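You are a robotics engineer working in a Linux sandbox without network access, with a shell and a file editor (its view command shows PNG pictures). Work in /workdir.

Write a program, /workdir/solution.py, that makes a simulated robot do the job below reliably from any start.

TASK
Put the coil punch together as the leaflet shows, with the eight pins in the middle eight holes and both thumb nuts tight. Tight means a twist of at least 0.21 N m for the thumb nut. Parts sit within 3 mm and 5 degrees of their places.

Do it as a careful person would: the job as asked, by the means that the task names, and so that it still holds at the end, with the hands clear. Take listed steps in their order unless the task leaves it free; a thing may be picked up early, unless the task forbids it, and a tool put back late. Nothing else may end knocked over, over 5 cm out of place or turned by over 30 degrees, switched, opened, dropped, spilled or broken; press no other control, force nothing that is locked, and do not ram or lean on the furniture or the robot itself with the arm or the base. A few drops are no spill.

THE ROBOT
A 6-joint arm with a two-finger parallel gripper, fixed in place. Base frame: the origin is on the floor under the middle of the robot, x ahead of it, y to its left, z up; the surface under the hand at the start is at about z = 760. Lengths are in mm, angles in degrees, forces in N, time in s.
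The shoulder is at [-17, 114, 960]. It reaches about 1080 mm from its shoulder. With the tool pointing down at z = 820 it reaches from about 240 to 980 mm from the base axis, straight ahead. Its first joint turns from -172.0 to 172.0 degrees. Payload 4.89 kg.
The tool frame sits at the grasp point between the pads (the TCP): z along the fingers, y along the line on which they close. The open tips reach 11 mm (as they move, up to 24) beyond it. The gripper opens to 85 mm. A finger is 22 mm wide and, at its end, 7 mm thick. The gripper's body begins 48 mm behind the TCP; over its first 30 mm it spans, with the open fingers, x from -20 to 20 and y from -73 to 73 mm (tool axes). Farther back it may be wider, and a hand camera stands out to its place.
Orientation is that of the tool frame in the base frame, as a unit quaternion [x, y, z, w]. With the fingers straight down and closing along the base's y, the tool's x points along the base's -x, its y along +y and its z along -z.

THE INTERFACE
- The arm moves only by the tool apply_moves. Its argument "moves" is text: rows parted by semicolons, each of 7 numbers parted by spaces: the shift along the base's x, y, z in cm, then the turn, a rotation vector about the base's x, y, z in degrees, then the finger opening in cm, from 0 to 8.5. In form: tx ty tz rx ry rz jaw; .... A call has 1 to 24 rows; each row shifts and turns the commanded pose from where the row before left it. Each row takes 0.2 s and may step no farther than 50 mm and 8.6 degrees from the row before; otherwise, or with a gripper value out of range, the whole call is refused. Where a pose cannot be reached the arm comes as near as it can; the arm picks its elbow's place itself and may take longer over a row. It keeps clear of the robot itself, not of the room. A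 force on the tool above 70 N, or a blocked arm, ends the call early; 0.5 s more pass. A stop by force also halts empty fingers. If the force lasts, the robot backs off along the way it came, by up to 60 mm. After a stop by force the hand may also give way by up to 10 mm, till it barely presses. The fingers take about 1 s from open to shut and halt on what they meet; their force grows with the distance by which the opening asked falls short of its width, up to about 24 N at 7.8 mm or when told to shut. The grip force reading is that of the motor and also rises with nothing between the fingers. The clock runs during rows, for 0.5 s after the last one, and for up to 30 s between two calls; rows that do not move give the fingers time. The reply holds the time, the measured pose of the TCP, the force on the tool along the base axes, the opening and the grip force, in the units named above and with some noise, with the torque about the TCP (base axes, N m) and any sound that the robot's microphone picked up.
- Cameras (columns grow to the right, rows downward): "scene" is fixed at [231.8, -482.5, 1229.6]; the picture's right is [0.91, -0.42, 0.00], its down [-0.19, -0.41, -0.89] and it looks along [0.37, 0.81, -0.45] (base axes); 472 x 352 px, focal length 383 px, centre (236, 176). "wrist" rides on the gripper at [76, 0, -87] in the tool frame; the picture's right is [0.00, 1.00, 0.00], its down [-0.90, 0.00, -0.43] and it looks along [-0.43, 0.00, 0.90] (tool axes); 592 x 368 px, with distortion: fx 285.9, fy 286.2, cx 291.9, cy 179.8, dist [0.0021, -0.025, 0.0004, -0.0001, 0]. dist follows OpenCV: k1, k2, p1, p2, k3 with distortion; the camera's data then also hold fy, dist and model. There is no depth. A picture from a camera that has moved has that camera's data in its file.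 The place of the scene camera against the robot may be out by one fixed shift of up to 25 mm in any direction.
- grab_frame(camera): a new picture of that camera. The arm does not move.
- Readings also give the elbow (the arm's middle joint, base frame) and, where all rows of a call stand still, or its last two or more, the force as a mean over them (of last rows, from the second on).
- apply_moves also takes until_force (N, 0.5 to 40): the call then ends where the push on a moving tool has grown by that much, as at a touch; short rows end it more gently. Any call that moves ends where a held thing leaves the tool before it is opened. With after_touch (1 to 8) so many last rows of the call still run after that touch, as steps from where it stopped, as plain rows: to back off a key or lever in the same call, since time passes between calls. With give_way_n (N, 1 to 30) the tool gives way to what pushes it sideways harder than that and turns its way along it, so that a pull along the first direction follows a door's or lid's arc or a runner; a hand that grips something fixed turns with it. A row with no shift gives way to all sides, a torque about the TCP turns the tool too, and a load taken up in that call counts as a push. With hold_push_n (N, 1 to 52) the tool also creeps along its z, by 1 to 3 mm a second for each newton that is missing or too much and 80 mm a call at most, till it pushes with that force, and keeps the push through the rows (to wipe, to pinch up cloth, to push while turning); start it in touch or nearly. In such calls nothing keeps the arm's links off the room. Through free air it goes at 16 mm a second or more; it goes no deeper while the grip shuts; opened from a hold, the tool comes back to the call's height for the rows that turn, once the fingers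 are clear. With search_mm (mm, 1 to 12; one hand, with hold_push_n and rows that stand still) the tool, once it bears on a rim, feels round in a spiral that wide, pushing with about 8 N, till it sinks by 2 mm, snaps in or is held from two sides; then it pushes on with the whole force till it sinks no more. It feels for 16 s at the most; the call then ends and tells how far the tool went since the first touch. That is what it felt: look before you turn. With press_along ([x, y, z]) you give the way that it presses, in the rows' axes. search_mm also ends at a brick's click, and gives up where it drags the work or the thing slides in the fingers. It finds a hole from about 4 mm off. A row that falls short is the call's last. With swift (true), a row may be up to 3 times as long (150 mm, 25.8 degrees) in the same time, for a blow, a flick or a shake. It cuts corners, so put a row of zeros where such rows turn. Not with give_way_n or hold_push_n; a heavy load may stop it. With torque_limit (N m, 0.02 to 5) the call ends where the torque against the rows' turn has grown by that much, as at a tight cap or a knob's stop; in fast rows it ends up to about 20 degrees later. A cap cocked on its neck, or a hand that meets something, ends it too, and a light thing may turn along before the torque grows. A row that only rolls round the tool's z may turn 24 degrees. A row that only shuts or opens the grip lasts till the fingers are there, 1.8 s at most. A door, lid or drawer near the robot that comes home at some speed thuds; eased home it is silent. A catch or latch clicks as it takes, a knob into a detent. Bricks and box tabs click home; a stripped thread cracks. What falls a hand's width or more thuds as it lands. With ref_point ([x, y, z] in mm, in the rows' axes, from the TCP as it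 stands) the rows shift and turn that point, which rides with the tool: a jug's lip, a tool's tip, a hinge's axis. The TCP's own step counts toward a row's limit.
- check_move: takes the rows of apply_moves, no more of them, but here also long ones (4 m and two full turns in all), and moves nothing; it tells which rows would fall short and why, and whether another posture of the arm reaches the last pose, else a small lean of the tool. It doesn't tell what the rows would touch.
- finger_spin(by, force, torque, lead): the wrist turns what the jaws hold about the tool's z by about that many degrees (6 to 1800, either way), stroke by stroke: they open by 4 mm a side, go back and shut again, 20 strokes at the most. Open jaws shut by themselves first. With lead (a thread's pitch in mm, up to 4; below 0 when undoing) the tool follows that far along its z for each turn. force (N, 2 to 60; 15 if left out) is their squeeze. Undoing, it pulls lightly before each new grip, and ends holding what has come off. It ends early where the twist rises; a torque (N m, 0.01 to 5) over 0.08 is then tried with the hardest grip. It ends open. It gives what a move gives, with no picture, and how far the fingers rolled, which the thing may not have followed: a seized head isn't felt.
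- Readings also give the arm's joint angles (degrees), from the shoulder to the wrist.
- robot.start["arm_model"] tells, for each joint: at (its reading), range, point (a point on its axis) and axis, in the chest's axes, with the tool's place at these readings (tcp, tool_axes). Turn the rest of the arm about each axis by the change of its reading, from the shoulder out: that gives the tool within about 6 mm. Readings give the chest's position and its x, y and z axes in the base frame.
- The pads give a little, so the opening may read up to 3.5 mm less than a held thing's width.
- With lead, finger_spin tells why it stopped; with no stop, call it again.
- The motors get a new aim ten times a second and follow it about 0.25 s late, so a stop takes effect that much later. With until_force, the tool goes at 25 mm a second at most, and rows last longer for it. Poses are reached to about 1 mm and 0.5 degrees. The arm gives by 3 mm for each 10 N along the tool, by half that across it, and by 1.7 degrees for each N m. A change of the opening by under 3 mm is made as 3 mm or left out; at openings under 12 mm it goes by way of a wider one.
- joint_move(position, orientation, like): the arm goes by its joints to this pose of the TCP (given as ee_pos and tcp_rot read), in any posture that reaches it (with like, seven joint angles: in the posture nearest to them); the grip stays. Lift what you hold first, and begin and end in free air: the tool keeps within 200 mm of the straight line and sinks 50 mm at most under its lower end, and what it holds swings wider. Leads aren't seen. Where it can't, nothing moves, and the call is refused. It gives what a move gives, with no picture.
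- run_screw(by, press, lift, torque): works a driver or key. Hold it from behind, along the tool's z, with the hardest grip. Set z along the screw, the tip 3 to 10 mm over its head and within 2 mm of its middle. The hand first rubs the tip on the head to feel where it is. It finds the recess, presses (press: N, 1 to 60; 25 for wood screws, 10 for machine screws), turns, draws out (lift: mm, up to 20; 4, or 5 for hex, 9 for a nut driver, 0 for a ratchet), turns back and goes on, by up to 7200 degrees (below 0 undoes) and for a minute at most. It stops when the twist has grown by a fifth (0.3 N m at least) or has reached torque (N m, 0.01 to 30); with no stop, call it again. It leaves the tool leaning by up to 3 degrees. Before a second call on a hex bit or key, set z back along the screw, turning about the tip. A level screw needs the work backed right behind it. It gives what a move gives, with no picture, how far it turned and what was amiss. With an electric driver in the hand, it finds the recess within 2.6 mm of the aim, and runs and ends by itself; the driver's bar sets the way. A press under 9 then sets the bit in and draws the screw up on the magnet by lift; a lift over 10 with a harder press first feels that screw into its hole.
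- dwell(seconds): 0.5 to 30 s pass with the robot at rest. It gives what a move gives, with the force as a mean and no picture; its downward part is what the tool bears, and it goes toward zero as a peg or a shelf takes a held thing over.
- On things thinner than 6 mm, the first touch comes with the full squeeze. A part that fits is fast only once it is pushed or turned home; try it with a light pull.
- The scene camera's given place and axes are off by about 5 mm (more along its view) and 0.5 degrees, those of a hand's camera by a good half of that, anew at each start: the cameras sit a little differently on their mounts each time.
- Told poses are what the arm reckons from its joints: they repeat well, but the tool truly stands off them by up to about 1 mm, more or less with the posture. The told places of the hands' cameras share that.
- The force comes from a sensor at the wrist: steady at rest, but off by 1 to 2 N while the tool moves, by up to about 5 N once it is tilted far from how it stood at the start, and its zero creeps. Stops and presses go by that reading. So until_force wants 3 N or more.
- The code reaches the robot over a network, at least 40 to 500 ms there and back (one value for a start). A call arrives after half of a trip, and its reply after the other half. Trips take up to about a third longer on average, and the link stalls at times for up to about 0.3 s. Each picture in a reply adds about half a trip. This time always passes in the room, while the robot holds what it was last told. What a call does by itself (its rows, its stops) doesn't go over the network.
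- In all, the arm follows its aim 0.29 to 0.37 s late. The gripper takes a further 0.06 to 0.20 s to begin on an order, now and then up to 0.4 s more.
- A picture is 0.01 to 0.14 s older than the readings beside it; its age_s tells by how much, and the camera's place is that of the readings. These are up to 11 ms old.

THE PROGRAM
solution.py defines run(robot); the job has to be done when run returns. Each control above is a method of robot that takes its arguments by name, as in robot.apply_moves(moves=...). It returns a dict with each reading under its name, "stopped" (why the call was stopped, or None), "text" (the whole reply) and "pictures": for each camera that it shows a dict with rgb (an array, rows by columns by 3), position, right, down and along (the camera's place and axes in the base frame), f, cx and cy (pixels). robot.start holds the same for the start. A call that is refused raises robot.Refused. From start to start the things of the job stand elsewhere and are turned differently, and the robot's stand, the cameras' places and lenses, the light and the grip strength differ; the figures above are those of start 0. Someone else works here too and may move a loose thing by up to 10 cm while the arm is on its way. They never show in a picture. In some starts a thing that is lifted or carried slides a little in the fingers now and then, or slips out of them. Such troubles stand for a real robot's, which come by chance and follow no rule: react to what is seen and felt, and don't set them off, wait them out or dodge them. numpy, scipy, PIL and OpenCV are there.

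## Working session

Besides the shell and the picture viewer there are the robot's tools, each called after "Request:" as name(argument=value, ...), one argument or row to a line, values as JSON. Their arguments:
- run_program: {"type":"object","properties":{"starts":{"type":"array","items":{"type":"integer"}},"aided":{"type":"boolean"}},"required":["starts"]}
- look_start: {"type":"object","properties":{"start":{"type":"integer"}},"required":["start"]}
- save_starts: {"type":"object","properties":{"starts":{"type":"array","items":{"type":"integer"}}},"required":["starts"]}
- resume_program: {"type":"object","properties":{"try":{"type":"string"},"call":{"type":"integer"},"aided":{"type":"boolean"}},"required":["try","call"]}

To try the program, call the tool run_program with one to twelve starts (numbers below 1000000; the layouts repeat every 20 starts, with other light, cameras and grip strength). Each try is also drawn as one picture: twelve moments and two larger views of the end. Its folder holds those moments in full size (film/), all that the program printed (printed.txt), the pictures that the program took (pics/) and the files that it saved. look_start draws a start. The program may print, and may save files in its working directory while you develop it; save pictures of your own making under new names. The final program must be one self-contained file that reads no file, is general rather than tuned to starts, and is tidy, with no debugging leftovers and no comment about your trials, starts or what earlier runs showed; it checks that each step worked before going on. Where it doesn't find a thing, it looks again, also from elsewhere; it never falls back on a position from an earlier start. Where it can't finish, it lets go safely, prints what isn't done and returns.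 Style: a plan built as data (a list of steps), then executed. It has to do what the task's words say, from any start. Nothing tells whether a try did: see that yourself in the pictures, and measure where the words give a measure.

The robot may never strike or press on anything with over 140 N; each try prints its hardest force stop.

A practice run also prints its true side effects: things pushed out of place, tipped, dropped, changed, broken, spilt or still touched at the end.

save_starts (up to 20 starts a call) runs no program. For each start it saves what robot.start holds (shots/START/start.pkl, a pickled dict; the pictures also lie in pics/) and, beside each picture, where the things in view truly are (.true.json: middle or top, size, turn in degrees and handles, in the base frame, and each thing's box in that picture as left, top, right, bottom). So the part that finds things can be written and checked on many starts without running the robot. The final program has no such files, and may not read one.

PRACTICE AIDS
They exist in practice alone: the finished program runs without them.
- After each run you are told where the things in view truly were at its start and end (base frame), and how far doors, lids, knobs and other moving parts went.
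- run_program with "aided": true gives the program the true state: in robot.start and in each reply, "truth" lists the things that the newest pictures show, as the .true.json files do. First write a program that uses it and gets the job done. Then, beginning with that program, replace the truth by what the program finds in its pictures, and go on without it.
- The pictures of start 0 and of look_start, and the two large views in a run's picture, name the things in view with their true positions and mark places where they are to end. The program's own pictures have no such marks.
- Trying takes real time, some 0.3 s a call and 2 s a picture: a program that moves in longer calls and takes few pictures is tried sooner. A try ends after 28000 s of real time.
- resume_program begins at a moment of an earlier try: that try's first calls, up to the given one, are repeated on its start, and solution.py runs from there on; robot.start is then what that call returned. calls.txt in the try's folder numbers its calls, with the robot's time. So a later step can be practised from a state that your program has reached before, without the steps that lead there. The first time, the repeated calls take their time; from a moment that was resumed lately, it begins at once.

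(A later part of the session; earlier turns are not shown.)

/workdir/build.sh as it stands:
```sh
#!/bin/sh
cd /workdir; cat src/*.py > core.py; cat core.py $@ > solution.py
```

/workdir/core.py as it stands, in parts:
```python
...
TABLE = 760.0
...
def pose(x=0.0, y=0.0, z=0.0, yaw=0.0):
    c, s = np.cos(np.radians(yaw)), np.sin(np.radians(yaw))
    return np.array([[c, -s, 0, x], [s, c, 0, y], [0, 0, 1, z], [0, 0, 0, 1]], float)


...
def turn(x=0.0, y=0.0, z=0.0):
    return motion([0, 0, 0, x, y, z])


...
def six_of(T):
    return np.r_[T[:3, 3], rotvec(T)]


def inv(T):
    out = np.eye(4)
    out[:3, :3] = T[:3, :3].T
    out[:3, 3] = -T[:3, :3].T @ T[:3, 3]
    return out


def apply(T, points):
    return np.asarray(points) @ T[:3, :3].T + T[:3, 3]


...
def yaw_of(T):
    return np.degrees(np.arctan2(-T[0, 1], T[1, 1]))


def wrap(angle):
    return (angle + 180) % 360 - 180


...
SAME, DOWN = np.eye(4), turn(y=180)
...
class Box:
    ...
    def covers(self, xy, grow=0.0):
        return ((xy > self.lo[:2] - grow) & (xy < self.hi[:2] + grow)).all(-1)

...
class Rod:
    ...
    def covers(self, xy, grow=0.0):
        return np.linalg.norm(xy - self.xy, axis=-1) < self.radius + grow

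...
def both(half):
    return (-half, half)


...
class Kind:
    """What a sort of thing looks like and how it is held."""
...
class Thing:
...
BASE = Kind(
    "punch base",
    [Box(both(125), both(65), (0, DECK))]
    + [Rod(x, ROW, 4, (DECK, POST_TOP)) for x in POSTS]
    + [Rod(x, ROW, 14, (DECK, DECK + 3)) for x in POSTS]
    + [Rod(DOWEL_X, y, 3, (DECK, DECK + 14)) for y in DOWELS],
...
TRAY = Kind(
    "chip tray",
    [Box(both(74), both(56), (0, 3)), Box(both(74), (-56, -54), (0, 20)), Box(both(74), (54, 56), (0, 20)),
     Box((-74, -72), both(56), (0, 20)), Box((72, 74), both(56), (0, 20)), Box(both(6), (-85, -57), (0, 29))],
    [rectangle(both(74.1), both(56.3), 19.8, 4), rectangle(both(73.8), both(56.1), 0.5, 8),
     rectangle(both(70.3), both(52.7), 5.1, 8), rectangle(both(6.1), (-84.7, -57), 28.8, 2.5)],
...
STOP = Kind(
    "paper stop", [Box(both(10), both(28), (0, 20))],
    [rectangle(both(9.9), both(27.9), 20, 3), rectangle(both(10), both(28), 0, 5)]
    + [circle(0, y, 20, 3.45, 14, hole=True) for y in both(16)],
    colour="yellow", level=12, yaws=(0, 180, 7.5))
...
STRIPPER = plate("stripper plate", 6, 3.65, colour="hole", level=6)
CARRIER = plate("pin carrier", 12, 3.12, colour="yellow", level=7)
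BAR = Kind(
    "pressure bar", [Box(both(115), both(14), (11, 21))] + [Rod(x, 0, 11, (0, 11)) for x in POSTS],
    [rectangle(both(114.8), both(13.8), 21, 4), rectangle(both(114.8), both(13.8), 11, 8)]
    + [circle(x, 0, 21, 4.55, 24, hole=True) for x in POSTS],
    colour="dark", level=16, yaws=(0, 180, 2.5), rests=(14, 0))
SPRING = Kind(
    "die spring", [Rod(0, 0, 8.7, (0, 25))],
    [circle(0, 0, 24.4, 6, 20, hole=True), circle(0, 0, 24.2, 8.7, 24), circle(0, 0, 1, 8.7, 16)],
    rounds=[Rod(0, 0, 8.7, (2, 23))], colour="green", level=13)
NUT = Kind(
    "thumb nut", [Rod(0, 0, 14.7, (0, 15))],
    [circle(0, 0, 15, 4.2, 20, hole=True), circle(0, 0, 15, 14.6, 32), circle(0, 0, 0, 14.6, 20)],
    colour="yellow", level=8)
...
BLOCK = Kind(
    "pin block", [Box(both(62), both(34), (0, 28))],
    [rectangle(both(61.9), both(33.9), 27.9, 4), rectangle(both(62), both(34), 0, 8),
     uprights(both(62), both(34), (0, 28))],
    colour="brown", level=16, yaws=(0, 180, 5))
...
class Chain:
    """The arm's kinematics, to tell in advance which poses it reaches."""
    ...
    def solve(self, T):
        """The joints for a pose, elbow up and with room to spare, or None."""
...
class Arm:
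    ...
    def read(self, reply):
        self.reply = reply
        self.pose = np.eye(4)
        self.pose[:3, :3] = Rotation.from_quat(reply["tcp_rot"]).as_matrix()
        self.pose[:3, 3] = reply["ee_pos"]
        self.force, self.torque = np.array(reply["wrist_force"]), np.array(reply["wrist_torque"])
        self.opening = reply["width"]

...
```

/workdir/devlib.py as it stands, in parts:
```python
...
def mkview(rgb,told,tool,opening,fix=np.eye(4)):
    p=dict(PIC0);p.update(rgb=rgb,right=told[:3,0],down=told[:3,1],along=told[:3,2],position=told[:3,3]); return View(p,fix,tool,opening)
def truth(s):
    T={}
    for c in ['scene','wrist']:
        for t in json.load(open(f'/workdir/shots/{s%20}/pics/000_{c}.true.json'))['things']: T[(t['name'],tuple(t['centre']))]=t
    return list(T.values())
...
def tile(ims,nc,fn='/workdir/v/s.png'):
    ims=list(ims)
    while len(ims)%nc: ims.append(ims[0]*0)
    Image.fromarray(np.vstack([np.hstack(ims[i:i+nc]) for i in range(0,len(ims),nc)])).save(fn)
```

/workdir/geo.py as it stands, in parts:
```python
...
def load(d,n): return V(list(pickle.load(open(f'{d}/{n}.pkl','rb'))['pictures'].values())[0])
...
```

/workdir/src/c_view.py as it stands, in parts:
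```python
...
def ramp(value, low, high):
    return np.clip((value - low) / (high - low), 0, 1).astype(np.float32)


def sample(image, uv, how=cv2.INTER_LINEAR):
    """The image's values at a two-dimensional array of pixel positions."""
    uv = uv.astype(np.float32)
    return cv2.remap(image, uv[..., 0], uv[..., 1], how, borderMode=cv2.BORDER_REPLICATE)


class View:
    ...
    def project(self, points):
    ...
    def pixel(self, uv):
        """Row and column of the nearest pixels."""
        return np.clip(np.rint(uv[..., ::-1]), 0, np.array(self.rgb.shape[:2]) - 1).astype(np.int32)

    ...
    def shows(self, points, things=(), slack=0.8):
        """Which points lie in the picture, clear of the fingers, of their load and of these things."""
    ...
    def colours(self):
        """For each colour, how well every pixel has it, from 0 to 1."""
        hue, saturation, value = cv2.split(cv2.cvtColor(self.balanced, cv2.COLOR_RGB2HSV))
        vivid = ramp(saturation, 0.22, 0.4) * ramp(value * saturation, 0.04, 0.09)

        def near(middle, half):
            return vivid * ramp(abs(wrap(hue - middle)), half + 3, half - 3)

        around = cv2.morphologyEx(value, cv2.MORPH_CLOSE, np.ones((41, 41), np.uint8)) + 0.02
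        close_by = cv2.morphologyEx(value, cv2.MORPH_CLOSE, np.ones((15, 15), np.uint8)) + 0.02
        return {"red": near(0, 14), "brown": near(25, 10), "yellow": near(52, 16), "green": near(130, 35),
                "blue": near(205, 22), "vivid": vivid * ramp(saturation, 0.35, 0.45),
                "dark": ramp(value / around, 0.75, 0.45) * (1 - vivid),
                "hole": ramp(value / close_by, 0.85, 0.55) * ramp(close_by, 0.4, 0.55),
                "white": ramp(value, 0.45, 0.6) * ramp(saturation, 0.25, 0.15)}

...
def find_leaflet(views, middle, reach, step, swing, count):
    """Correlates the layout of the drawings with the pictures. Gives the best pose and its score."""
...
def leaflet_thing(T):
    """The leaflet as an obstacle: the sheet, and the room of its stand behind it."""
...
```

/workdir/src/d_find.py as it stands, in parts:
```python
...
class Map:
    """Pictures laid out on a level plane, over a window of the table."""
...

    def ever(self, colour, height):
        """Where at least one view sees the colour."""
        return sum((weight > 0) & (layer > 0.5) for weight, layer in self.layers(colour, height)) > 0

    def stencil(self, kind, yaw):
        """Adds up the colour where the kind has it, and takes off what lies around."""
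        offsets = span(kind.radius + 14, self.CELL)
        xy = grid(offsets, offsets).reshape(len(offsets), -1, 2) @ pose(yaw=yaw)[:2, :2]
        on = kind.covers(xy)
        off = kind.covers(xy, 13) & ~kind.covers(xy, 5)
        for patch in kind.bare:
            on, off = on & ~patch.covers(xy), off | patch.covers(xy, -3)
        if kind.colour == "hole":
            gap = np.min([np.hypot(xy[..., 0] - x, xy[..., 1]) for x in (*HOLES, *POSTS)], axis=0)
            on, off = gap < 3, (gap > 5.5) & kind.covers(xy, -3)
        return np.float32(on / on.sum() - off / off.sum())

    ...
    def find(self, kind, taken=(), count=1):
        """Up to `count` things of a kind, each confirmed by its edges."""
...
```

Request:
run_program(
  starts=[10,11,12,13,14,15,16,17,18,19],
)

```text
start 10: the program ran to its end; ended at 38 s after 31 calls; force stops 0; side effects: none; picture: runs/009_start10/film.png
truly, at the start (base frame, mm): punch base middle [683.0, 216.0, 823.0], turned -177.0 degrees; chip tray middle [1049.0, -93.0, 775.0], turned -162.0 degrees; paper stop middle [871.0, 66.0, 770.0], turned -6.0 degrees; stripper plate middle [741.0, 424.0, 777.0], turned -63.0 degrees; pin carrier middle [798.0, 454.0, 780.0], turned -63.0 degrees; pressure bar middle [856.0, 483.0, 784.0], turned -63.0 degrees; punch pin middle [695.0, 72.0, 790.0], turned -62.0 degrees; punch pin middle [709.0, 46.0, 790.0], turned -62.0 degrees; punch pin middle [723.0, 19.0, 790.0], turned -62.0 degrees; punch pin middle [738.0, -7.0, 790.0], turned -62.0 degrees; punch pin middle [727.0, 89.0, 790.0], turned -62.0 degrees; punch pin middle [741.0, 63.0, 790.0], turned -62.0 degrees; punch pin middle [755.0, 36.0, 790.0], turned -62.0 degrees; punch pin middle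 [769.0, 10.0, 790.0], turned -62.0 degrees; die spring middle [592.0, 335.0, 772.0], turned 96.0 degrees; die spring middle [775.0, -85.0, 772.0], turned 172.0 degrees
truly, at the end (base frame, mm): punch base middle [683.0, 216.0, 823.0], turned -177.0 degrees; chip tray middle [1049.0, -93.0, 775.0], turned -162.0 degrees; paper stop middle [871.0, 66.0, 770.0], turned -6.0 degrees; stripper plate middle [741.0, 424.0, 777.0], turned -63.0 degrees; pin carrier middle [798.0, 454.0, 780.0], turned -63.0 degrees; pressure bar middle [856.0, 483.0, 784.0], turned -63.0 degrees; punch pin middle [709.0, 46.0, 790.0], turned -62.0 degrees; punch pin middle [723.0, 19.0, 790.0], turned -62.0 degrees; punch pin middle [738.0, -7.0, 790.0], turned -62.0 degrees; punch pin middle [741.0, 63.0, 790.0], turned -62.0 degrees; punch pin middle [755.0, 36.0, 790.0], turned -62.0 degrees; punch pin middle [769.0, 10.0, 790.0], turned -62.0 degrees; die spring middle [592.0, 335.0, 772.0], turned 96.0 degrees; die spring middle [775.0, -85.0, 772.0], turned 172.0 degrees; thumb nut middle [702.0, -76.0, 767.0], turned -117.0 degrees; thumb nut middle [765.0, -225.0, 767.0], turned -13.0 degrees
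[970. 268.] -90.0 0.5829035344224395
[985. 268.] -85.0 0.6516516176212871

start 11: the program ran to its end; ended at 31 s after 27 calls; force stops 0; side effects: none; picture: runs/009_start11/film.png
truly, at the start (base frame, mm): punch base middle [652.0, -213.0, 823.0], turned 2.0 degrees; chip tray middle [815.0, -471.0, 775.0], turned 63.0 degrees; paper stop middle [441.0, -584.0, 770.0], turned 149.0 degrees; stripper plate middle [605.0, 71.0, 777.0], turned -88.0 degrees; pin carrier middle [670.0, 73.0, 780.0], turned -88.0 degrees; pressure bar middle [510.0, 11.0, 770.0], turned -106.0 degrees; punch pin middle [642.0, -386.0, 790.0], turned -104.0 degrees; punch pin middle [635.0, -415.0, 790.0], turned -104.0 degrees; punch pin middle [628.0, -444.0, 790.0], turned -104.0 degrees; punch pin middle [621.0, -473.0, 790.0], turned -104.0 degrees; punch pin middle [677.0, -394.0, 790.0], turned -104.0 degrees; punch pin middle [670.0, -424.0, 790.0], turned -104.0 degrees; punch pin middle [663.0, -453.0, 790.0], turned -104.0 degrees; punch pin middle [656.0, -482.0, 790.0], turned -104.0 degrees; die spring middle [502.0, -400.0, 772.0], turned -142.0 degrees; die spring middle [537.0, -538.0, 772.0], turned 13.0 degrees
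truly, at the end (base frame, mm): punch base middle [652.0, -213.0, 823.0], turned 2.0 degrees; chip tray middle [815.0, -471.0, 775.0], turned 63.0 degrees; paper stop middle [441.0, -584.0, 770.0], turned 149.0 degrees; stripper plate middle [605.0, 71.0, 777.0], turned -88.0 degrees; pin carrier middle [670.0, 73.0, 780.0], turned -88.0 degrees; pressure bar middle [510.0, 11.0, 770.0], turned -106.0 degrees; punch pin middle [642.0, -386.0, 790.0], turned -104.0 degrees; punch pin middle [635.0, -415.0, 790.0], turned -104.0 degrees; punch pin middle [628.0, -444.0, 790.0], turned -104.0 degrees; punch pin middle [621.0, -473.0, 790.0], turned -104.0 degrees; punch pin middle [677.0, -394.0, 790.0], turned -104.0 degrees; punch pin middle [670.0, -424.0, 790.0], turned -104.0 degrees; punch pin middle [663.0, -453.0, 790.0], turned -104.0 degrees; punch pin middle [656.0, -482.0, 790.0], turned -104.0 degrees; die spring middle [502.0, -400.0, 772.0], turned -142.0 degrees; die spring middle [537.0, -538.0, 772.0], turned 13.0 degrees
[ 826. -116.] -98.0 0.2833749864436884
[ 821. -131.] -94.66666666666667 0.3446353951484158

start 12: the program ran to its end; ended at 40 s after 27 calls; force stops 0; side effects: none; picture: runs/009_start12/film.png
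truly, at the start (base frame, mm): punch base middle [761.0, 114.0, 823.0], turned -95.0 degrees; chip tray middle [860.0, -147.0, 775.0], turned -6.0 degrees; paper stop middle [623.0, 78.0, 770.0], turned 27.0 degrees; stripper plate middle [648.0, 440.0, 777.0], turned -87.0 degrees; pin carrier middle [713.0, 443.0, 780.0], turned -87.0 degrees; pressure bar middle [498.0, 402.0, 770.0], turned 63.0 degrees; punch pin middle [668.0, -58.0, 790.0], turned -91.0 degrees; punch pin middle [667.0, -88.0, 790.0], turned -91.0 degrees; punch pin middle [666.0, -118.0, 790.0], turned -91.0 degrees; punch pin middle [666.0, -148.0, 790.0], turned -91.0 degrees; punch pin middle [704.0, -59.0, 790.0], turned -91.0 degrees; punch pin middle [703.0, -89.0, 790.0], turned -91.0 degrees; punch pin middle [702.0, -119.0, 790.0], turned -91.0 degrees; punch pin middle [702.0, -149.0, 790.0], turned -91.0 degrees; die spring middle [622.0, -216.0, 772.0], turned -14.0 degrees; die spring middle [583.0, 195.0, 772.0], turned 76.0 degrees
truly, at the end (base frame, mm): punch base middle [761.0, 114.0, 823.0], turned -95.0 degrees; chip tray middle [860.0, -147.0, 775.0], turned -6.0 degrees; paper stop middle [623.0, 78.0, 770.0], turned 27.0 degrees; stripper plate middle [648.0, 440.0, 777.0], turned -87.0 degrees; pin carrier middle [713.0, 443.0, 780.0], turned -87.0 degrees; pressure bar middle [498.0, 402.0, 770.0], turned 63.0 degrees; punch pin middle [668.0, -58.0, 790.0], turned -91.0 degrees; punch pin middle [667.0, -88.0, 790.0], turned -91.0 degrees; punch pin middle [666.0, -118.0, 790.0], turned -91.0 degrees; punch pin middle [666.0, -148.0, 790.0], turned -91.0 degrees; punch pin middle [704.0, -59.0, 790.0], turned -91.0 degrees; punch pin middle [703.0, -89.0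, 790.0], turned -91.0 degrees; punch pin middle [702.0, -119.0, 790.0], turned -91.0 degrees; punch pin middle [702.0, -149.0, 790.0], turned -91.0 degrees; die spring middle [622.0, -216.0, 772.0], turned -14.0 degrees; die spring middle [583.0, 195.0, 772.0], turned 76.0 degrees
[898. 196.] -82.0 0.5713311950452304
[893. 201.] -83.66666666666666 0.6648486605851565

start 13: the program ran to its end; ended at 43 s after 27 calls; force stops 0; side effects: none; picture: runs/009_start13/film.png
truly, at the start (base frame, mm): punch base middle [756.0, 210.0, 823.0], turned -89.0 degrees; chip tray middle [969.0, -19.0, 775.0], turned 73.0 degrees; paper stop middle [577.0, 186.0, 770.0], turned -7.0 degrees; stripper plate middle [613.0, 490.0, 777.0], turned -56.0 degrees; pin carrier middle [667.0, 526.0, 780.0], turned -56.0 degrees; pressure bar middle [721.0, 563.0, 784.0], turned -56.0 degrees; punch pin middle [741.0, 13.0, 790.0], turned -106.0 degrees; punch pin middle [733.0, -16.0, 790.0], turned -106.0 degrees; punch pin middle [724.0, -45.0, 790.0], turned -106.0 degrees; punch pin middle [716.0, -74.0, 790.0], turned -106.0 degrees; punch pin middle [775.0, 3.0, 790.0], turned -106.0 degrees; punch pin middle [767.0, -26.0, 790.0], turned -106.0 degrees; punch pin middle [759.0, -55.0, 790.0], turned -106.0 degrees; punch pin middle [750.0, -84.0, 790.0], turned -106.0 degrees; die spring middle [877.0, 232.0, 772.0], turned -75.0 degrees; die spring middle [659.0, 170.0, 772.0], turned 124.0 degrees
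truly, at the end (base frame, mm): punch base middle [756.0, 210.0, 823.0], turned -89.0 degrees; chip tray middle [969.0, -19.0, 775.0], turned 73.0 degrees; paper stop middle [577.0, 186.0, 770.0], turned -7.0 degrees; stripper plate middle [613.0, 490.0, 777.0], turned -56.0 degrees; pin carrier middle [667.0, 526.0, 780.0], turned -56.0 degrees; pressure bar middle [721.0, 563.0, 784.0], turned -56.0 degrees; punch pin middle [741.0, 13.0, 790.0], turned -106.0 degrees; punch pin middle [733.0, -16.0, 790.0], turned -106.0 degrees; punch pin middle [724.0, -45.0, 790.0], turned -106.0 degrees; punch pin middle [716.0, -74.0, 790.0], turned -106.0 degrees; punch pin middle [775.0, 3.0, 790.0], turned -106.0 degrees; punch pin middle [767.0, -26.0, 790.0], turned -106.0 degrees; punch pin middle [759.0, -55.0, 790.0], turned -106.0 degrees; punch pin middle [750.0, -84.0, 790.0], turned -106.0 degrees; die spring middle [877.0, 232.0, 772.0], turned -75.0 degrees; die spring middle [659.0, 170.0, 772.0], turned 124.0 degrees
[898. 316.] -90.0 0.5246146457395614
[928. 326.] -86.66666666666667 0.6662636784279186

start 14: the program ran to its end; ended at 35 s after 31 calls; force stops 0; side effects: none; picture: runs/009_start14/film.png
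truly, at the start (base frame, mm): punch base middle [833.0, 137.0, 823.0], turned -78.0 degrees; chip tray middle [917.0, -126.0, 775.0], turned -100.0 degrees; paper stop middle [672.0, 57.0, 770.0], turned -113.0 degrees; stripper plate middle [716.0, 445.0, 777.0], turned -92.0 degrees; pin carrier middle [781.0, 443.0, 780.0], turned -92.0 degrees; pressure bar middle [846.0, 440.0, 784.0], turned -92.0 degrees; punch pin middle [757.0, -78.0, 790.0], turned -91.0 degrees; punch pin middle [756.0, -108.0, 790.0], turned -91.0 degrees; punch pin middle [756.0, -138.0, 790.0], turned -91.0 degrees; punch pin middle [755.0, -168.0, 790.0], turned -91.0 degrees; punch pin middle [793.0, -78.0, 790.0], turned -91.0 degrees; punch pin middle [792.0, -108.0, 790.0], turned -91.0 degrees; punch pin middle [792.0, -138.0, 790.0], turned -91.0 degrees; punch pin middle [791.0, -168.0, 790.0], turned -91.0 degrees; die spring middle [669.0, 194.0, 772.0], turned -58.0 degrees; die spring middle [1055.0, -63.0, 772.0], turned 11.0 degrees
truly, at the end (base frame, mm): punch base middle [833.0, 137.0, 823.0], turned -78.0 degrees; chip tray middle [917.0, -126.0, 775.0], turned -100.0 degrees; paper stop middle [672.0, 57.0, 770.0], turned -113.0 degrees; stripper plate middle [716.0, 445.0, 777.0], turned -92.0 degrees; pin carrier middle [781.0, 443.0, 780.0], turned -92.0 degrees; pressure bar middle [846.0, 440.0, 784.0], turned -92.0 degrees; punch pin middle [757.0, -78.0, 790.0], turned -91.0 degrees; punch pin middle [756.0, -108.0, 790.0], turned -91.0 degrees; punch pin middle [756.0, -138.0, 790.0], turned -91.0 degrees; punch pin middle [755.0, -168.0, 790.0], turned -91.0 degrees; punch pin middle [793.0, -78.0, 790.0], turned -91.0 degrees; punch pin middle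 [792.0, -108.0, 790.0], turned -91.0 degrees; punch pin middle [792.0, -138.0, 790.0], turned -91.0 degrees; punch pin middle [791.0, -168.0, 790.0], turned -91.0 degrees; die spring middle [669.0, 194.0, 772.0], turned -58.0 degrees; thumb nut middle [599.0, -85.0, 767.0], turned -72.0 degrees
[970. 244.] -106.0 0.5178180800743976
[970. 234.] -99.33333333333333 0.5511651037982005

start 15: the program ran to its end; ended at 35 s after 27 calls; force stops 0; side effects: none; picture: runs/009_start15/film.png
truly, at the start (base frame, mm): punch base middle [738.0, 215.0, 823.0], turned -91.0 degrees; chip tray middle [905.0, 34.0, 775.0], turned -177.0 degrees; paper stop middle [612.0, -22.0, 770.0], turned -5.0 degrees; stripper plate middle [663.0, 511.0, 777.0], turned -90.0 degrees; pin carrier middle [728.0, 511.0, 780.0], turned -90.0 degrees; pressure bar middle [510.0, 529.0, 770.0], turned 108.0 degrees; punch pin middle [687.0, 10.0, 790.0], turned -78.0 degrees; punch pin middle [693.0, -19.0, 790.0], turned -78.0 degrees; punch pin middle [699.0, -49.0, 790.0], turned -78.0 degrees; punch pin middle [705.0, -78.0, 790.0], turned -78.0 degrees; punch pin middle [722.0, 17.0, 790.0], turned -78.0 degrees; punch pin middle [728.0, -12.0, 790.0], turned -78.0 degrees; punch pin middle [734.0, -41.0, 790.0], turned -78.0 degrees; punch pin middle [741.0, -71.0, 790.0], turned -78.0 degrees; die spring middle [467.0, -25.0, 772.0], turned -23.0 degrees; die spring middle [613.0, 333.0, 772.0], turned 9.0 degrees
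truly, at the end (base frame, mm): punch base middle [738.0, 215.0, 823.0], turned -91.0 degrees; chip tray middle [905.0, 34.0, 775.0], turned -177.0 degrees; paper stop middle [612.0, -22.0, 770.0], turned -5.0 degrees; stripper plate middle [663.0, 511.0, 777.0], turned -90.0 degrees; pin carrier middle [728.0, 511.0, 780.0], turned -90.0 degrees; pressure bar middle [510.0, 529.0, 770.0], turned 108.0 degrees; punch pin middle [687.0, 10.0, 790.0], turned -78.0 degrees; punch pin middle [693.0, -19.0, 790.0], turned -78.0 degrees; punch pin middle [699.0, -49.0, 790.0], turned -78.0 degrees; punch pin middle [705.0, -78.0, 790.0], turned -78.0 degrees; punch pin middle [722.0, 17.0, 790.0], turned -78.0 degrees; punch pin middle [728.0, -12.0, 790.0], turned -78.0 degrees; punch pin middle [734.0, -41.0, 790.0], turned -78.0 degrees; punch pin middle [741.0, -71.0, 790.0], turned -78.0 degrees; die spring middle [467.0, -25.0, 772.0], turned -23.0 degrees; die spring middle [613.0, 333.0, 772.0], turned 9.0 degrees
[874. 364.] -98.0 0.5683529176852451
[894. 369.] -94.66666666666667 0.6629862951707493

start 16: the program ran to its end; ended at 38 s after 27 calls; force stops 0; side effects: none; picture: runs/009_start16/film.png
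truly, at the start (base frame, mm): punch base middle [621.0, 204.0, 823.0], turned 6.0 degrees; chip tray middle [944.0, -73.0, 775.0], turned 31.0 degrees; paper stop middle [591.0, -190.0, 770.0], turned 44.0 degrees; stripper plate middle [626.0, 420.0, 777.0], turned -90.0 degrees; pin carrier middle [691.0, 420.0, 780.0], turned -90.0 degrees; pressure bar middle [756.0, 420.0, 784.0], turned -90.0 degrees; punch pin middle [717.0, -68.0, 790.0], turned -116.0 degrees; punch pin middle [704.0, -95.0, 790.0], turned -116.0 degrees; punch pin middle [691.0, -122.0, 790.0], turned -116.0 degrees; punch pin middle [678.0, -150.0, 790.0], turned -116.0 degrees; punch pin middle [749.0, -84.0, 790.0], turned -116.0 degrees; punch pin middle [736.0, -111.0, 790.0], turned -116.0 degrees; punch pin middle [723.0, -138.0, 790.0], turned -116.0 degrees; punch pin middle [710.0, -165.0, 790.0], turned -116.0 degrees; die spring middle [617.0, -45.0, 772.0], turned 41.0 degrees; die spring middle [399.0, -84.0, 772.0], turned -156.0 degrees
truly, at the end (base frame, mm): punch base middle [621.0, 204.0, 823.0], turned 6.0 degrees; chip tray middle [944.0, -73.0, 775.0], turned 31.0 degrees; paper stop middle [591.0, -190.0, 770.0], turned 44.0 degrees; stripper plate middle [626.0, 420.0, 777.0], turned -90.0 degrees; pin carrier middle [691.0, 420.0, 780.0], turned -90.0 degrees; pressure bar middle [756.0, 420.0, 784.0], turned -90.0 degrees; punch pin middle [717.0, -68.0, 790.0], turned -116.0 degrees; punch pin middle [704.0, -95.0, 790.0], turned -116.0 degrees; punch pin middle [691.0, -122.0, 790.0], turned -116.0 degrees; punch pin middle [678.0, -150.0, 790.0], turned -116.0 degrees; punch pin middle [749.0, -84.0, 790.0], turned -116.0 degrees; punch pin middle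 [736.0, -111.0, 790.0], turned -116.0 degrees; punch pin middle [723.0, -138.0, 790.0], turned -116.0 degrees; punch pin middle [710.0, -165.0, 790.0], turned -116.0 degrees; die spring middle [617.0, -45.0, 772.0], turned 41.0 degrees; die spring middle [399.0, -84.0, 772.0], turned -156.0 degrees
[826. 316.] -98.0 0.5301613746681512
[841. 316.] -91.33333333333333 0.6323804518991076

start 17: the program ran to its end; ended at 34 s after 27 calls; force stops 0; side effects: none; picture: runs/009_start17/film.png
truly, at the start (base frame, mm): punch base middle [628.0, 295.0, 823.0], turned 124.0 degrees; chip tray middle [976.0, 52.0, 775.0], turned -88.0 degrees; paper stop middle [602.0, -90.0, 770.0], turned 78.0 degrees; stripper plate middle [583.0, 583.0, 777.0], turned -79.0 degrees; pin carrier middle [647.0, 595.0, 780.0], turned -79.0 degrees; pressure bar middle [711.0, 607.0, 784.0], turned -79.0 degrees; punch pin middle [676.0, 120.0, 790.0], turned -101.0 degrees; punch pin middle [671.0, 91.0, 790.0], turned -101.0 degrees; punch pin middle [665.0, 61.0, 790.0], turned -101.0 degrees; punch pin middle [660.0, 32.0, 790.0], turned -101.0 degrees; punch pin middle [712.0, 114.0, 790.0], turned -101.0 degrees; punch pin middle [706.0, 84.0, 790.0], turned -101.0 degrees; punch pin middle [701.0, 55.0, 790.0], turned -101.0 degrees; punch pin middle [695.0, 25.0, 790.0], turned -101.0 degrees; die spring middle [504.0, 92.0, 772.0], turned 78.0 degrees; die spring middle [485.0, -29.0, 772.0], turned 124.0 degrees
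truly, at the end (base frame, mm): punch base middle [628.0, 295.0, 823.0], turned 124.0 degrees; chip tray middle [976.0, 52.0, 775.0], turned -88.0 degrees; paper stop middle [602.0, -90.0, 770.0], turned 78.0 degrees; stripper plate middle [583.0, 583.0, 777.0], turned -79.0 degrees; pin carrier middle [647.0, 595.0, 780.0], turned -79.0 degrees; pressure bar middle [711.0, 607.0, 784.0], turned -79.0 degrees; punch pin middle [676.0, 120.0, 790.0], turned -101.0 degrees; punch pin middle [671.0, 91.0, 790.0], turned -101.0 degrees; punch pin middle [665.0, 61.0, 790.0], turned -101.0 degrees; punch pin middle [660.0, 32.0, 790.0], turned -101.0 degrees; punch pin middle [712.0, 114.0, 790.0], turned -101.0 degrees; punch pin middle [706.0, 84.0, 790.0], turned -101.0 degrees; punch pin middle [701.0, 55.0, 790.0], turned -101.0 degrees; punch pin middle [695.0, 25.0, 790.0], turned -101.0 degrees; die spring middle [504.0, 92.0, 772.0], turned 78.0 degrees; die spring middle [485.0, -29.0, 772.0], turned 124.0 degrees
[826. 436.] -98.0 0.5970595361671621
[841. 431.] -91.33333333333333 0.6780830238062575

start 18: the program ran to its end; ended at 29 s after 27 calls; force stops 0; side effects: none; picture: runs/009_start18/film.png
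truly, at the start (base frame, mm): punch base middle [550.0, 101.0, 823.0], turned -20.0 degrees; chip tray middle [910.0, -126.0, 775.0], turned 148.0 degrees; paper stop middle [757.0, -123.0, 770.0], turned -124.0 degrees; stripper plate middle [564.0, 449.0, 777.0], turned -108.0 degrees; pin carrier middle [626.0, 429.0, 780.0], turned -108.0 degrees; pressure bar middle [688.0, 409.0, 784.0], turned -108.0 degrees; punch pin middle [648.0, -47.0, 790.0], turned -113.0 degrees; punch pin middle [637.0, -75.0, 790.0], turned -113.0 degrees; punch pin middle [625.0, -102.0, 790.0], turned -113.0 degrees; punch pin middle [614.0, -130.0, 790.0], turned -113.0 degrees; punch pin middle [682.0, -61.0, 790.0], turned -113.0 degrees; punch pin middle [670.0, -89.0, 790.0], turned -113.0 degrees; punch pin middle [658.0, -116.0, 790.0], turned -113.0 degrees; punch pin middle [647.0, -144.0, 790.0], turned -113.0 degrees; die spring middle [563.0, -61.0, 772.0], turned -124.0 degrees; die spring middle [440.0, -154.0, 772.0], turned 151.0 degrees
truly, at the end (base frame, mm): punch base middle [550.0, 101.0, 823.0], turned -20.0 degrees; chip tray middle [910.0, -126.0, 775.0], turned 148.0 degrees; paper stop middle [757.0, -123.0, 770.0], turned -124.0 degrees; stripper plate middle [564.0, 449.0, 777.0], turned -108.0 degrees; pin carrier middle [626.0, 429.0, 780.0], turned -108.0 degrees; pressure bar middle [688.0, 409.0, 784.0], turned -108.0 degrees; punch pin middle [648.0, -47.0, 790.0], turned -113.0 degrees; punch pin middle [637.0, -75.0, 790.0], turned -113.0 degrees; punch pin middle [625.0, -102.0, 790.0], turned -113.0 degrees; punch pin middle [614.0, -130.0, 790.0], turned -113.0 degrees; punch pin middle [682.0, -61.0, 790.0], turned -113.0 degrees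; punch pin middle [670.0, -89.0, 790.0], turned -113.0 degrees; punch pin middle [658.0, -116.0, 790.0], turned -113.0 degrees; punch pin middle [647.0, -144.0, 790.0], turned -113.0 degrees; die spring middle [563.0, -61.0, 772.0], turned -124.0 degrees; die spring middle [440.0, -154.0, 772.0], turned 151.0 degrees
[778. 244.] -98.0 0.45463830735947386
[778. 234.] -91.33333333333333 0.42191579627861925

start 19: the program ran to its end; ended at 42 s after 27 calls; force stops 0; side effects: none; picture: runs/009_start19/film.png
truly, at the start (base frame, mm): punch base middle [580.0, 357.0, 823.0], turned 177.0 degrees; chip tray middle [865.0, 62.0, 775.0], turned -110.0 degrees; paper stop middle [480.0, 224.0, 770.0], turned -7.0 degrees; stripper plate middle [590.0, 595.0, 777.0], turned -96.0 degrees; pin carrier middle [654.0, 588.0, 780.0], turned -96.0 degrees; pressure bar middle [719.0, 582.0, 784.0], turned -96.0 degrees; punch pin middle [683.0, 192.0, 790.0], turned -90.0 degrees; punch pin middle [683.0, 162.0, 790.0], turned -90.0 degrees; punch pin middle [683.0, 132.0, 790.0], turned -90.0 degrees; punch pin middle [683.0, 102.0, 790.0], turned -90.0 degrees; punch pin middle [719.0, 192.0, 790.0], turned -90.0 degrees; punch pin middle [719.0, 162.0, 790.0], turned -90.0 degrees; punch pin middle [719.0, 132.0, 790.0], turned -90.0 degrees; punch pin middle [719.0, 102.0, 790.0], turned -90.0 degrees; die spring middle [772.0, 264.0, 772.0], turned 55.0 degrees; die spring middle [623.0, 222.0, 772.0], turned 39.0 degrees
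truly, at the end (base frame, mm): punch base middle [580.0, 357.0, 823.0], turned 177.0 degrees; chip tray middle [865.0, 62.0, 775.0], turned -110.0 degrees; paper stop middle [480.0, 224.0, 770.0], turned -7.0 degrees; stripper plate middle [590.0, 595.0, 777.0], turned -96.0 degrees; pin carrier middle [654.0, 588.0, 780.0], turned -96.0 degrees; pressure bar middle [719.0, 582.0, 784.0], turned -96.0 degrees; punch pin middle [683.0, 192.0, 790.0], turned -90.0 degrees; punch pin middle [683.0, 162.0, 790.0], turned -90.0 degrees; punch pin middle [683.0, 132.0, 790.0], turned -90.0 degrees; punch pin middle [683.0, 102.0, 790.0], turned -90.0 degrees; punch pin middle [719.0, 192.0, 790.0], turned -90.0 degrees; punch pin middle [719.0, 162.0, 790.0], turned -90.0 degrees; punch pin middle [719.0, 132.0, 790.0], turned -90.0 degrees; punch pin middle [719.0, 102.0, 790.0], turned -90.0 degrees; die spring middle [772.0, 264.0, 772.0], turned 55.0 degrees; die spring middle [623.0, 222.0, 772.0], turned 39.0 degrees
[850. 436.] -98.0 0.6181081709948945
[855. 431.] -94.66666666666667 0.6525699727940353
```

```bash
cd /workdir && python3 - <<'EOF'
p='src/d_find.py'; s=open(p).read()
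a=s.index('    def ever(self'); b=s.index('    def stencil(')
s=s[:a]+'''    def floor(self, things):
        """The cells of bare table, and those with something on them that is none of these things."""
        points = np.c_[self.xy[::2, ::2].reshape(-1, 2), np.full(self.xy[::2, ::2, 0].size, TABLE + 2)]
        bare, foreign = np.zeros(len(points), bool), np.zeros(len(points), bool)
        for view, weight in zip(self.views, self.weights):
            cells = np.flatnonzero(weight[::2, ::2].ravel() > 0)
            cells = cells[view.shows(points[cells], things, slack=5)]
            colours = view.colours
            marked = np.maximum(colours["vivid"], colours["black"])[tuple(view.pixel(view.project(points[cells])).T)]
            bare[cells[marked < 0.5]] = True
            foreign[cells[marked >= 0.5]] = True
        shape = self.xy[::2, ::2].shape[:2]
        foreign = ndimage.binary_opening((foreign & ~bare).reshape(shape), np.ones((2, 2)))
        return points[bare, :2], points[foreign.ravel(), :2]

'''+s[b:]
open(p,'w').write(s)
p='src/c_view.py'; s=open(p).read()
s=s.replace('''"white": ramp(value, 0.45, 0.6) * ramp(saturation, 0.25, 0.15)}''','''"white": ramp(value, 0.45, 0.6) * ramp(saturation, 0.25, 0.15), "black": ramp(value, 0.35, 0.25)}''')
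open(p,'w').write(s)
EOF
./build.sh; cat > t_find.py <<'EOF'
from devlib import *
ims=[];out={}
for f in sorted(glob.glob('runs/00[79]*/survey.pkl'),key=lambda f:int(f.split('start')[1].split('/')[0])%20):
    s=int(f.split('start')[1].split('/')[0]); d=pickle.load(open(f,'rb')); views=[mkview(*x) for x in d['views']]
    t0=time.time()
    T,sc=find_leaflet(views,d['leaf'],(180,180),18,12,18); T,sc=find_leaflet(views,T,(16,16),4,5,10)
    leaf=leaflet_thing(T); t1=time.time()
    M=Map(views,(250,T[1,3]-850),(1200,T[1,3]+480),leaf)
    taken=[];tr=truth(s);line=''
    for k,n in ((BASE,1),(TRAY,1),(BLOCK,1),(CARRIER,1),(STRIPPER,1),(BAR,1),(STOP,1),(NUT,2),(SPRING,2)):
        th=M.find(k,taken,n); taken+=th
        if len(th)<n: line+=f' MISSING {k.name};'
        for t in th:
            c=[x for x in tr if x['name']==k.name]
            if not c: continue
            c=min(c,key=lambda x:np.hypot(*(np.array(x['centre'][:2])-t.pose[:2,3])))
            p=apply(t.pose,[0,-15 if k is TRAY else 0,0])
            e=np.hypot(*(np.array(c['centre'][:2])-p[:2])); a=wrap(yaw_of(t.pose)-c['yaw']) if len(k.yaws)>1 else 0
            if k in(BAR,STOP): a=(a+90)%180-90
            if e>8 or abs(a)>2: line+=f' {k.name.split()[-1][:5]} {e:.0f}/{a:.0f}/{t.pose[2,3]-c["foot_top_z"][0]:.0f}'
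    t2=time.time(); bare,foreign=M.floor(taken)
    print(s,T[:2,3]-d['leaf'][:2,3],round(sc,2),f'{t1-t0:.1f}s {t2-t1:.1f}s {time.time()-t2:.1f}s',line,flush=True)
    P=np.dstack([M.xy,np.full(M.xy.shape[:2],TABLE+14)])
    im=sum(w[...,None]*sample(v.rgb,v.project(P)) for v,w in zip(views,M.weights))/(sum(M.weights)[...,None]+1e-9)
    i=np.rint((foreign-M.low)/2).astype(int)
    for a in (0,1):
        for b in (0,1): im[np.minimum(i[:,0]+a,im.shape[0]-1),np.minimum(i[:,1]+b,im.shape[1]-1)]=(0,255,255)
    cor=Thing(Kind('c',[Box(both(75),(-183,-65),(0,1)),Box(both(30),(-215,-65),(0,1))],[]),taken[0].pose)
    for t in taken+[leaf,cor]:
        m=t.covers(M.xy); im[m&~ndimage.binary_erosion(m,iterations=2)]=(255,0,255) if t is not cor else (255,0,0)
    ims.append(cv2.resize(im.astype(np.uint8)[::-1,::-1][:,:664],None,fx=.58,fy=.58,interpolation=cv2.INTER_AREA))
    out[s%20]=dict(leaf=T,things=[(t.kind.name,t.pose) for t in taken],bare=bare,foreign=foreign)
pickle.dump(out,open('layouts.pkl','wb'))
tile(ims,4)
EOF
OMP_NUM_THREADS=1 python3 t_find.py
```

```text
20 [-104. -158.] 0.63 2.9s 21.1s 0.9s 
21 [-14.  -4.] 0.57 2.2s 15.8s 0.6s 
22 [-14. -14.] 0.64 2.4s 15.5s 0.7s 
23 [8. 8.] 0.61 2.3s 14.8s 0.6s 
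24 [14. 32.] 0.55 2.2s 15.2s 0.9s 
25 [-6. 18.] 0.61 2.6s 16.9s 0.7s 
26 [-28. -76.] 0.67 2.7s 20.5s 1.0s 
27 [-40. -14.] 0.6 2.3s 18.9s 0.8s 
28 [22. 14.] 0.58 2.5s 19.6s 0.8s 
29 [-42. -22.] 0.66 3.2s 19.2s 1.0s 
10 [0. 0.] 0.66 3.5s 17.1s 0.8s  bar 8/1/-12
11 [ 4. -4.] 0.34 2.5s 15.1s 0.6s  MISSING stripper plate;
12 [-4.  0.] 0.51 2.8s 18.2s 0.7s  MISSING pin carrier; MISSING stripper plate; MISSING pressure bar;
13 [0. 4.] 0.57 2.8s 20.0s 0.9s 
14 [ 0. -8.] 0.31 3.5s 18.1s 1.0s  MISSING pressure bar;
15 [-10.  -4.] 0.6 3.0s 20.9s 0.9s 
16 [-8. -4.] 0.6 3.0s 18.7s 0.6s  tray 8/-0/0
17 [14.  0.] 0.62 3.1s 19.3s 0.6s  tray 8/1/8
18 [-6.  0.] 0.32 2.5s 16.3s 0.6s  MISSING pressure bar;
19 [-4.  0.] 0.56 2.8s 16.7s 0.6s  MISSING stripper plate;
```

View /workdir/v/s.png

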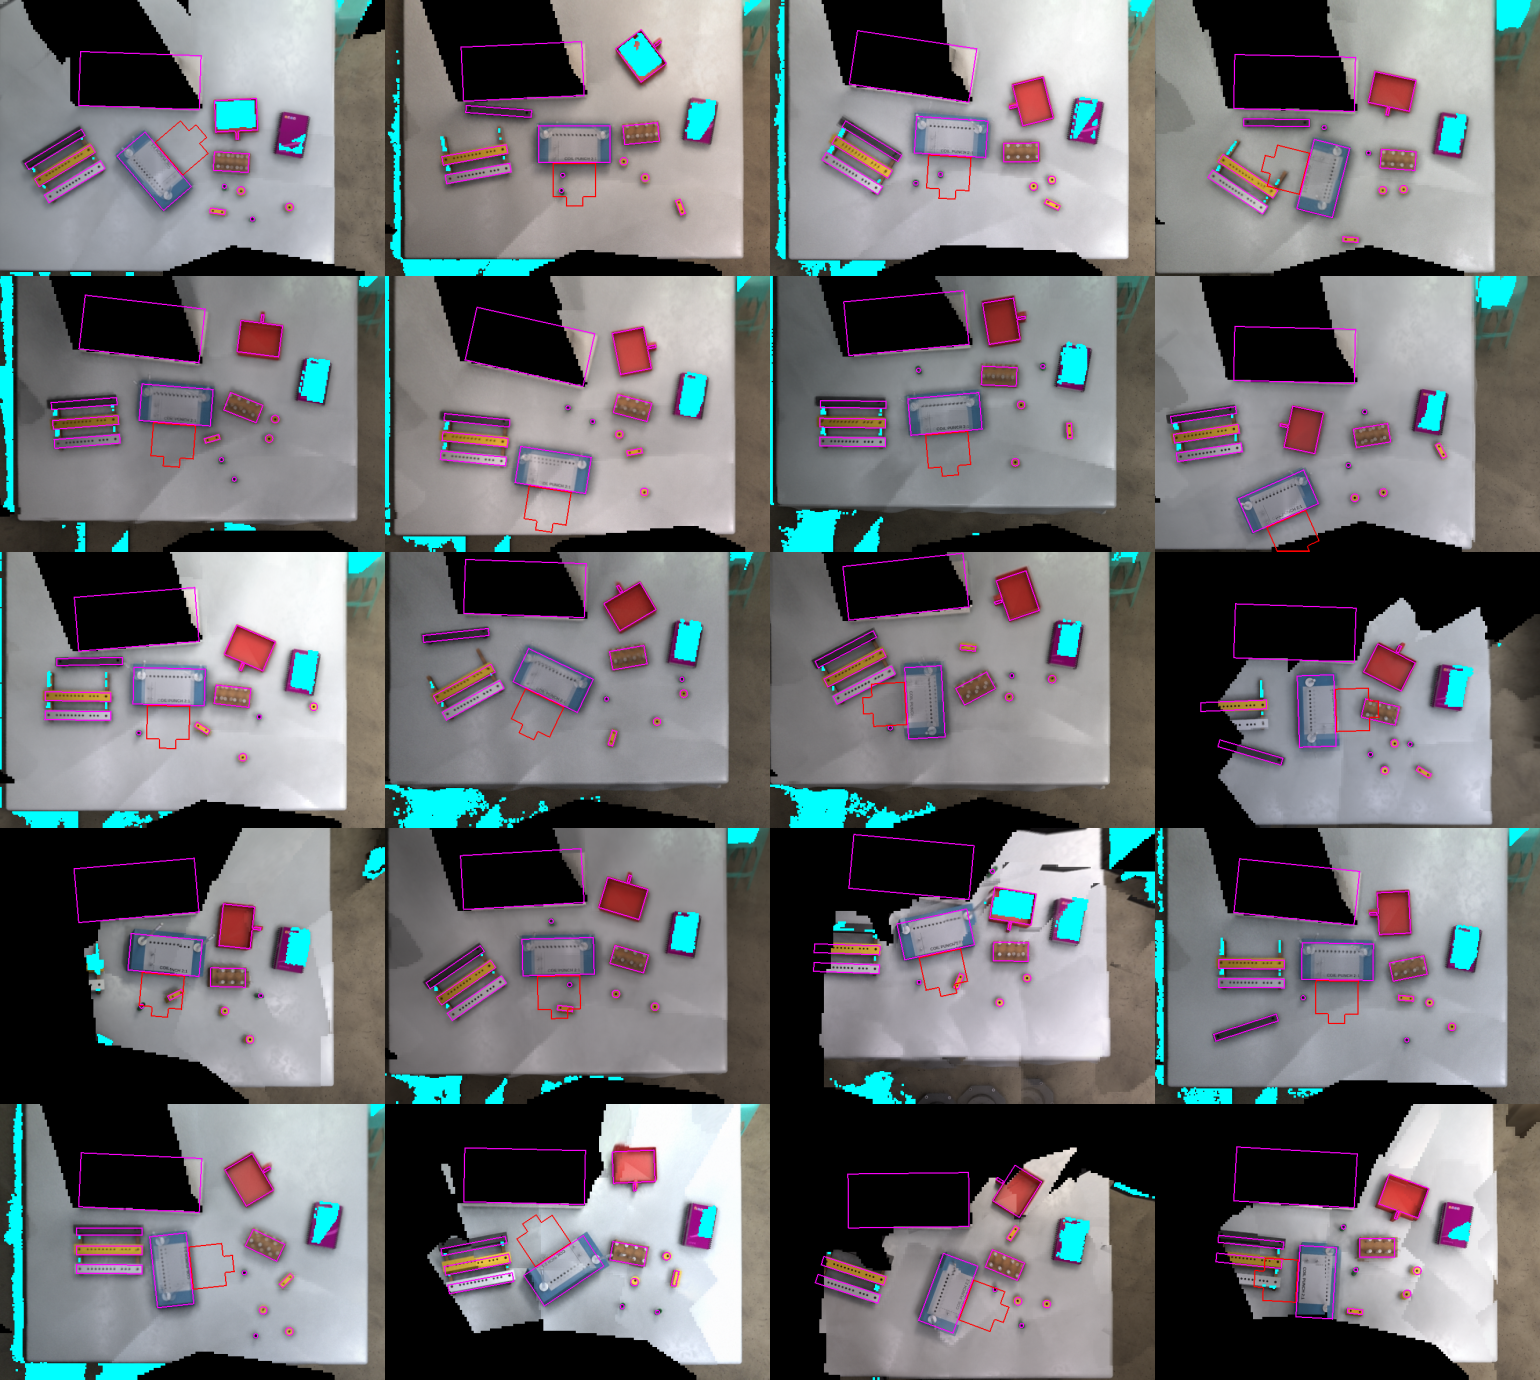

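```bash
cd /workdir && cat > /tmp/a.py <<'EOF'
from devlib import *
for s in (11,12,19):
    d=pickle.load(open(f'runs/009_start{s}/survey.pkl','rb')); st=pickle.load(open(f'shots/{s}/start.pkl','rb')); ch=Chain(st)
    xy=np.array(st['ee_pos'][:2]); xy*=400/np.hypot(*xy)
    for yaw,x in zip((-40,0,40),d['first']):
        G=pose(*xy,1120,yaw)@DOWN@turn(y=-48); print(s,yaw,six_of(inv(G)@x[2]),ch.solve(G))
print(ch.points,ch.axes,ch.limits,ch.home,ch.tool[:3,3])
EOF
PYTHONPATH=. python3 /tmp/a.py; head -c 700 runs/009_start12/calls.txt
```

```text
1 1.4 s apply_moves
2 4.1 s apply_moves
3 4.5 s grab_frame
4 6.0 s apply_moves
5 6.3 s grab_frame
6 7.6 s apply_moves
7 7.9 s grab_frame
8 14.2 s apply_moves
9 14.6 s grab_frame
10 17.3 s apply_moves
11 17.7 s grab_frame
12 20.4 s apply_moves
13 20.7 s grab_frame
14 23.4 s apply_moves
15 23.8 s grab_frame
16 26.4 s apply_moves
17 26.8 s grab_frame
18 29.5 s apply_moves
19 29.8 s grab_frame
20 31.7 s apply_moves
21 32.1 s grab_frame
22 34.4 s apply_moves
23 34.8 s grab_frame
24 36.7 s apply_moves
25 37.0 s grab_frame
26 39.6 s apply_moves
27 39.9 s grab_frameTraceback (most recent call last):
  File "/tmp/a.py", line 1, in <module>
    from devlib import *
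  File "/workdir/devlib.py", line 3, in <module>
    from core import *
  File "/workdir/core.py", line 10, in <module>
    import cv2
ModuleNotFoundError: No module named 'cv2'
```

```bash
cd /workdir && export OMP_NUM_THREADS=1; cp /tmp/a.py t_a.py; python3 t_a.py
```

```text
11 -40 [-30.3 -22.5  33.7 -12.1  24.5 -17. ] [-130.3  -40.7  130.6   89.6   42.   -90.5]
11 0 [-13.7 -46.4  15.1   9.9  24.6  13.7] [-123.1  -17.3  111.9   63.4   51.5 -134.3]
11 40 [  9.3 -48.6 -10.6  33.4  22.7  46.5] [-110.5    0.3   94.6   50.9   68.5 -159.2]
12 -40 [ 0.1 -0.3 -0.5 -0.3  0.1  0. ] [ 61.1 -12.1 112.8  88.6 136.8 106.3]
12 0 [ 0.2 -0.3 -0.3 23.1  0.1 20.9] [ 57.  -28.  133.5 136.7 128.6  45.9]
12 40 [ 0.4  0.1 -0.3 52.8  0.  47.7] [ 23.9 -48.9 143.4 141.4  78.1 -10.9]
19 -40 [ 0.1 -0.6 -0.   0.2  0.3  0.1] [ 61.3 -12.  112.6  88.4 136.8 106.6]
19 0 [ 0.3 -0.4  0.  23.  -0.  20.8] [ 57.3 -27.9 133.4 136.6 128.7  46.1]
19 40 [ 0.3 -0.2 -0.2 52.8 -0.1 47.6] [ 24.2 -48.7 143.3 141.5  78.3 -10.7]
[[  59.9    0.   959.9]
 [ -23.8  109.7  959.9]
 [  74.1   19.7 1384.3]
 [ 370.7  245.9 1263.7]
 [ 293.7  346.9 1263.7]
 [ 373.2  407.5 1163.7]] [[ 0.   0.   1. ]
 [-0.6  0.8  0. ]
 [-0.6  0.8  0. ]
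 [ 0.6 -0.8  0. ]
 [-0.8 -0.6  0. ]
 [-0.  -0.  -1. ]] [[-162.  162.]
 [ -87.  104.]
 [  22.  156.]
 [ -58.  265.]
 [-162.  162.]
 [-167.  167.]] [ 37.3   3.1 104.8 107.9  90.   37.3] [ 373.1  407.5 1021.7]
```

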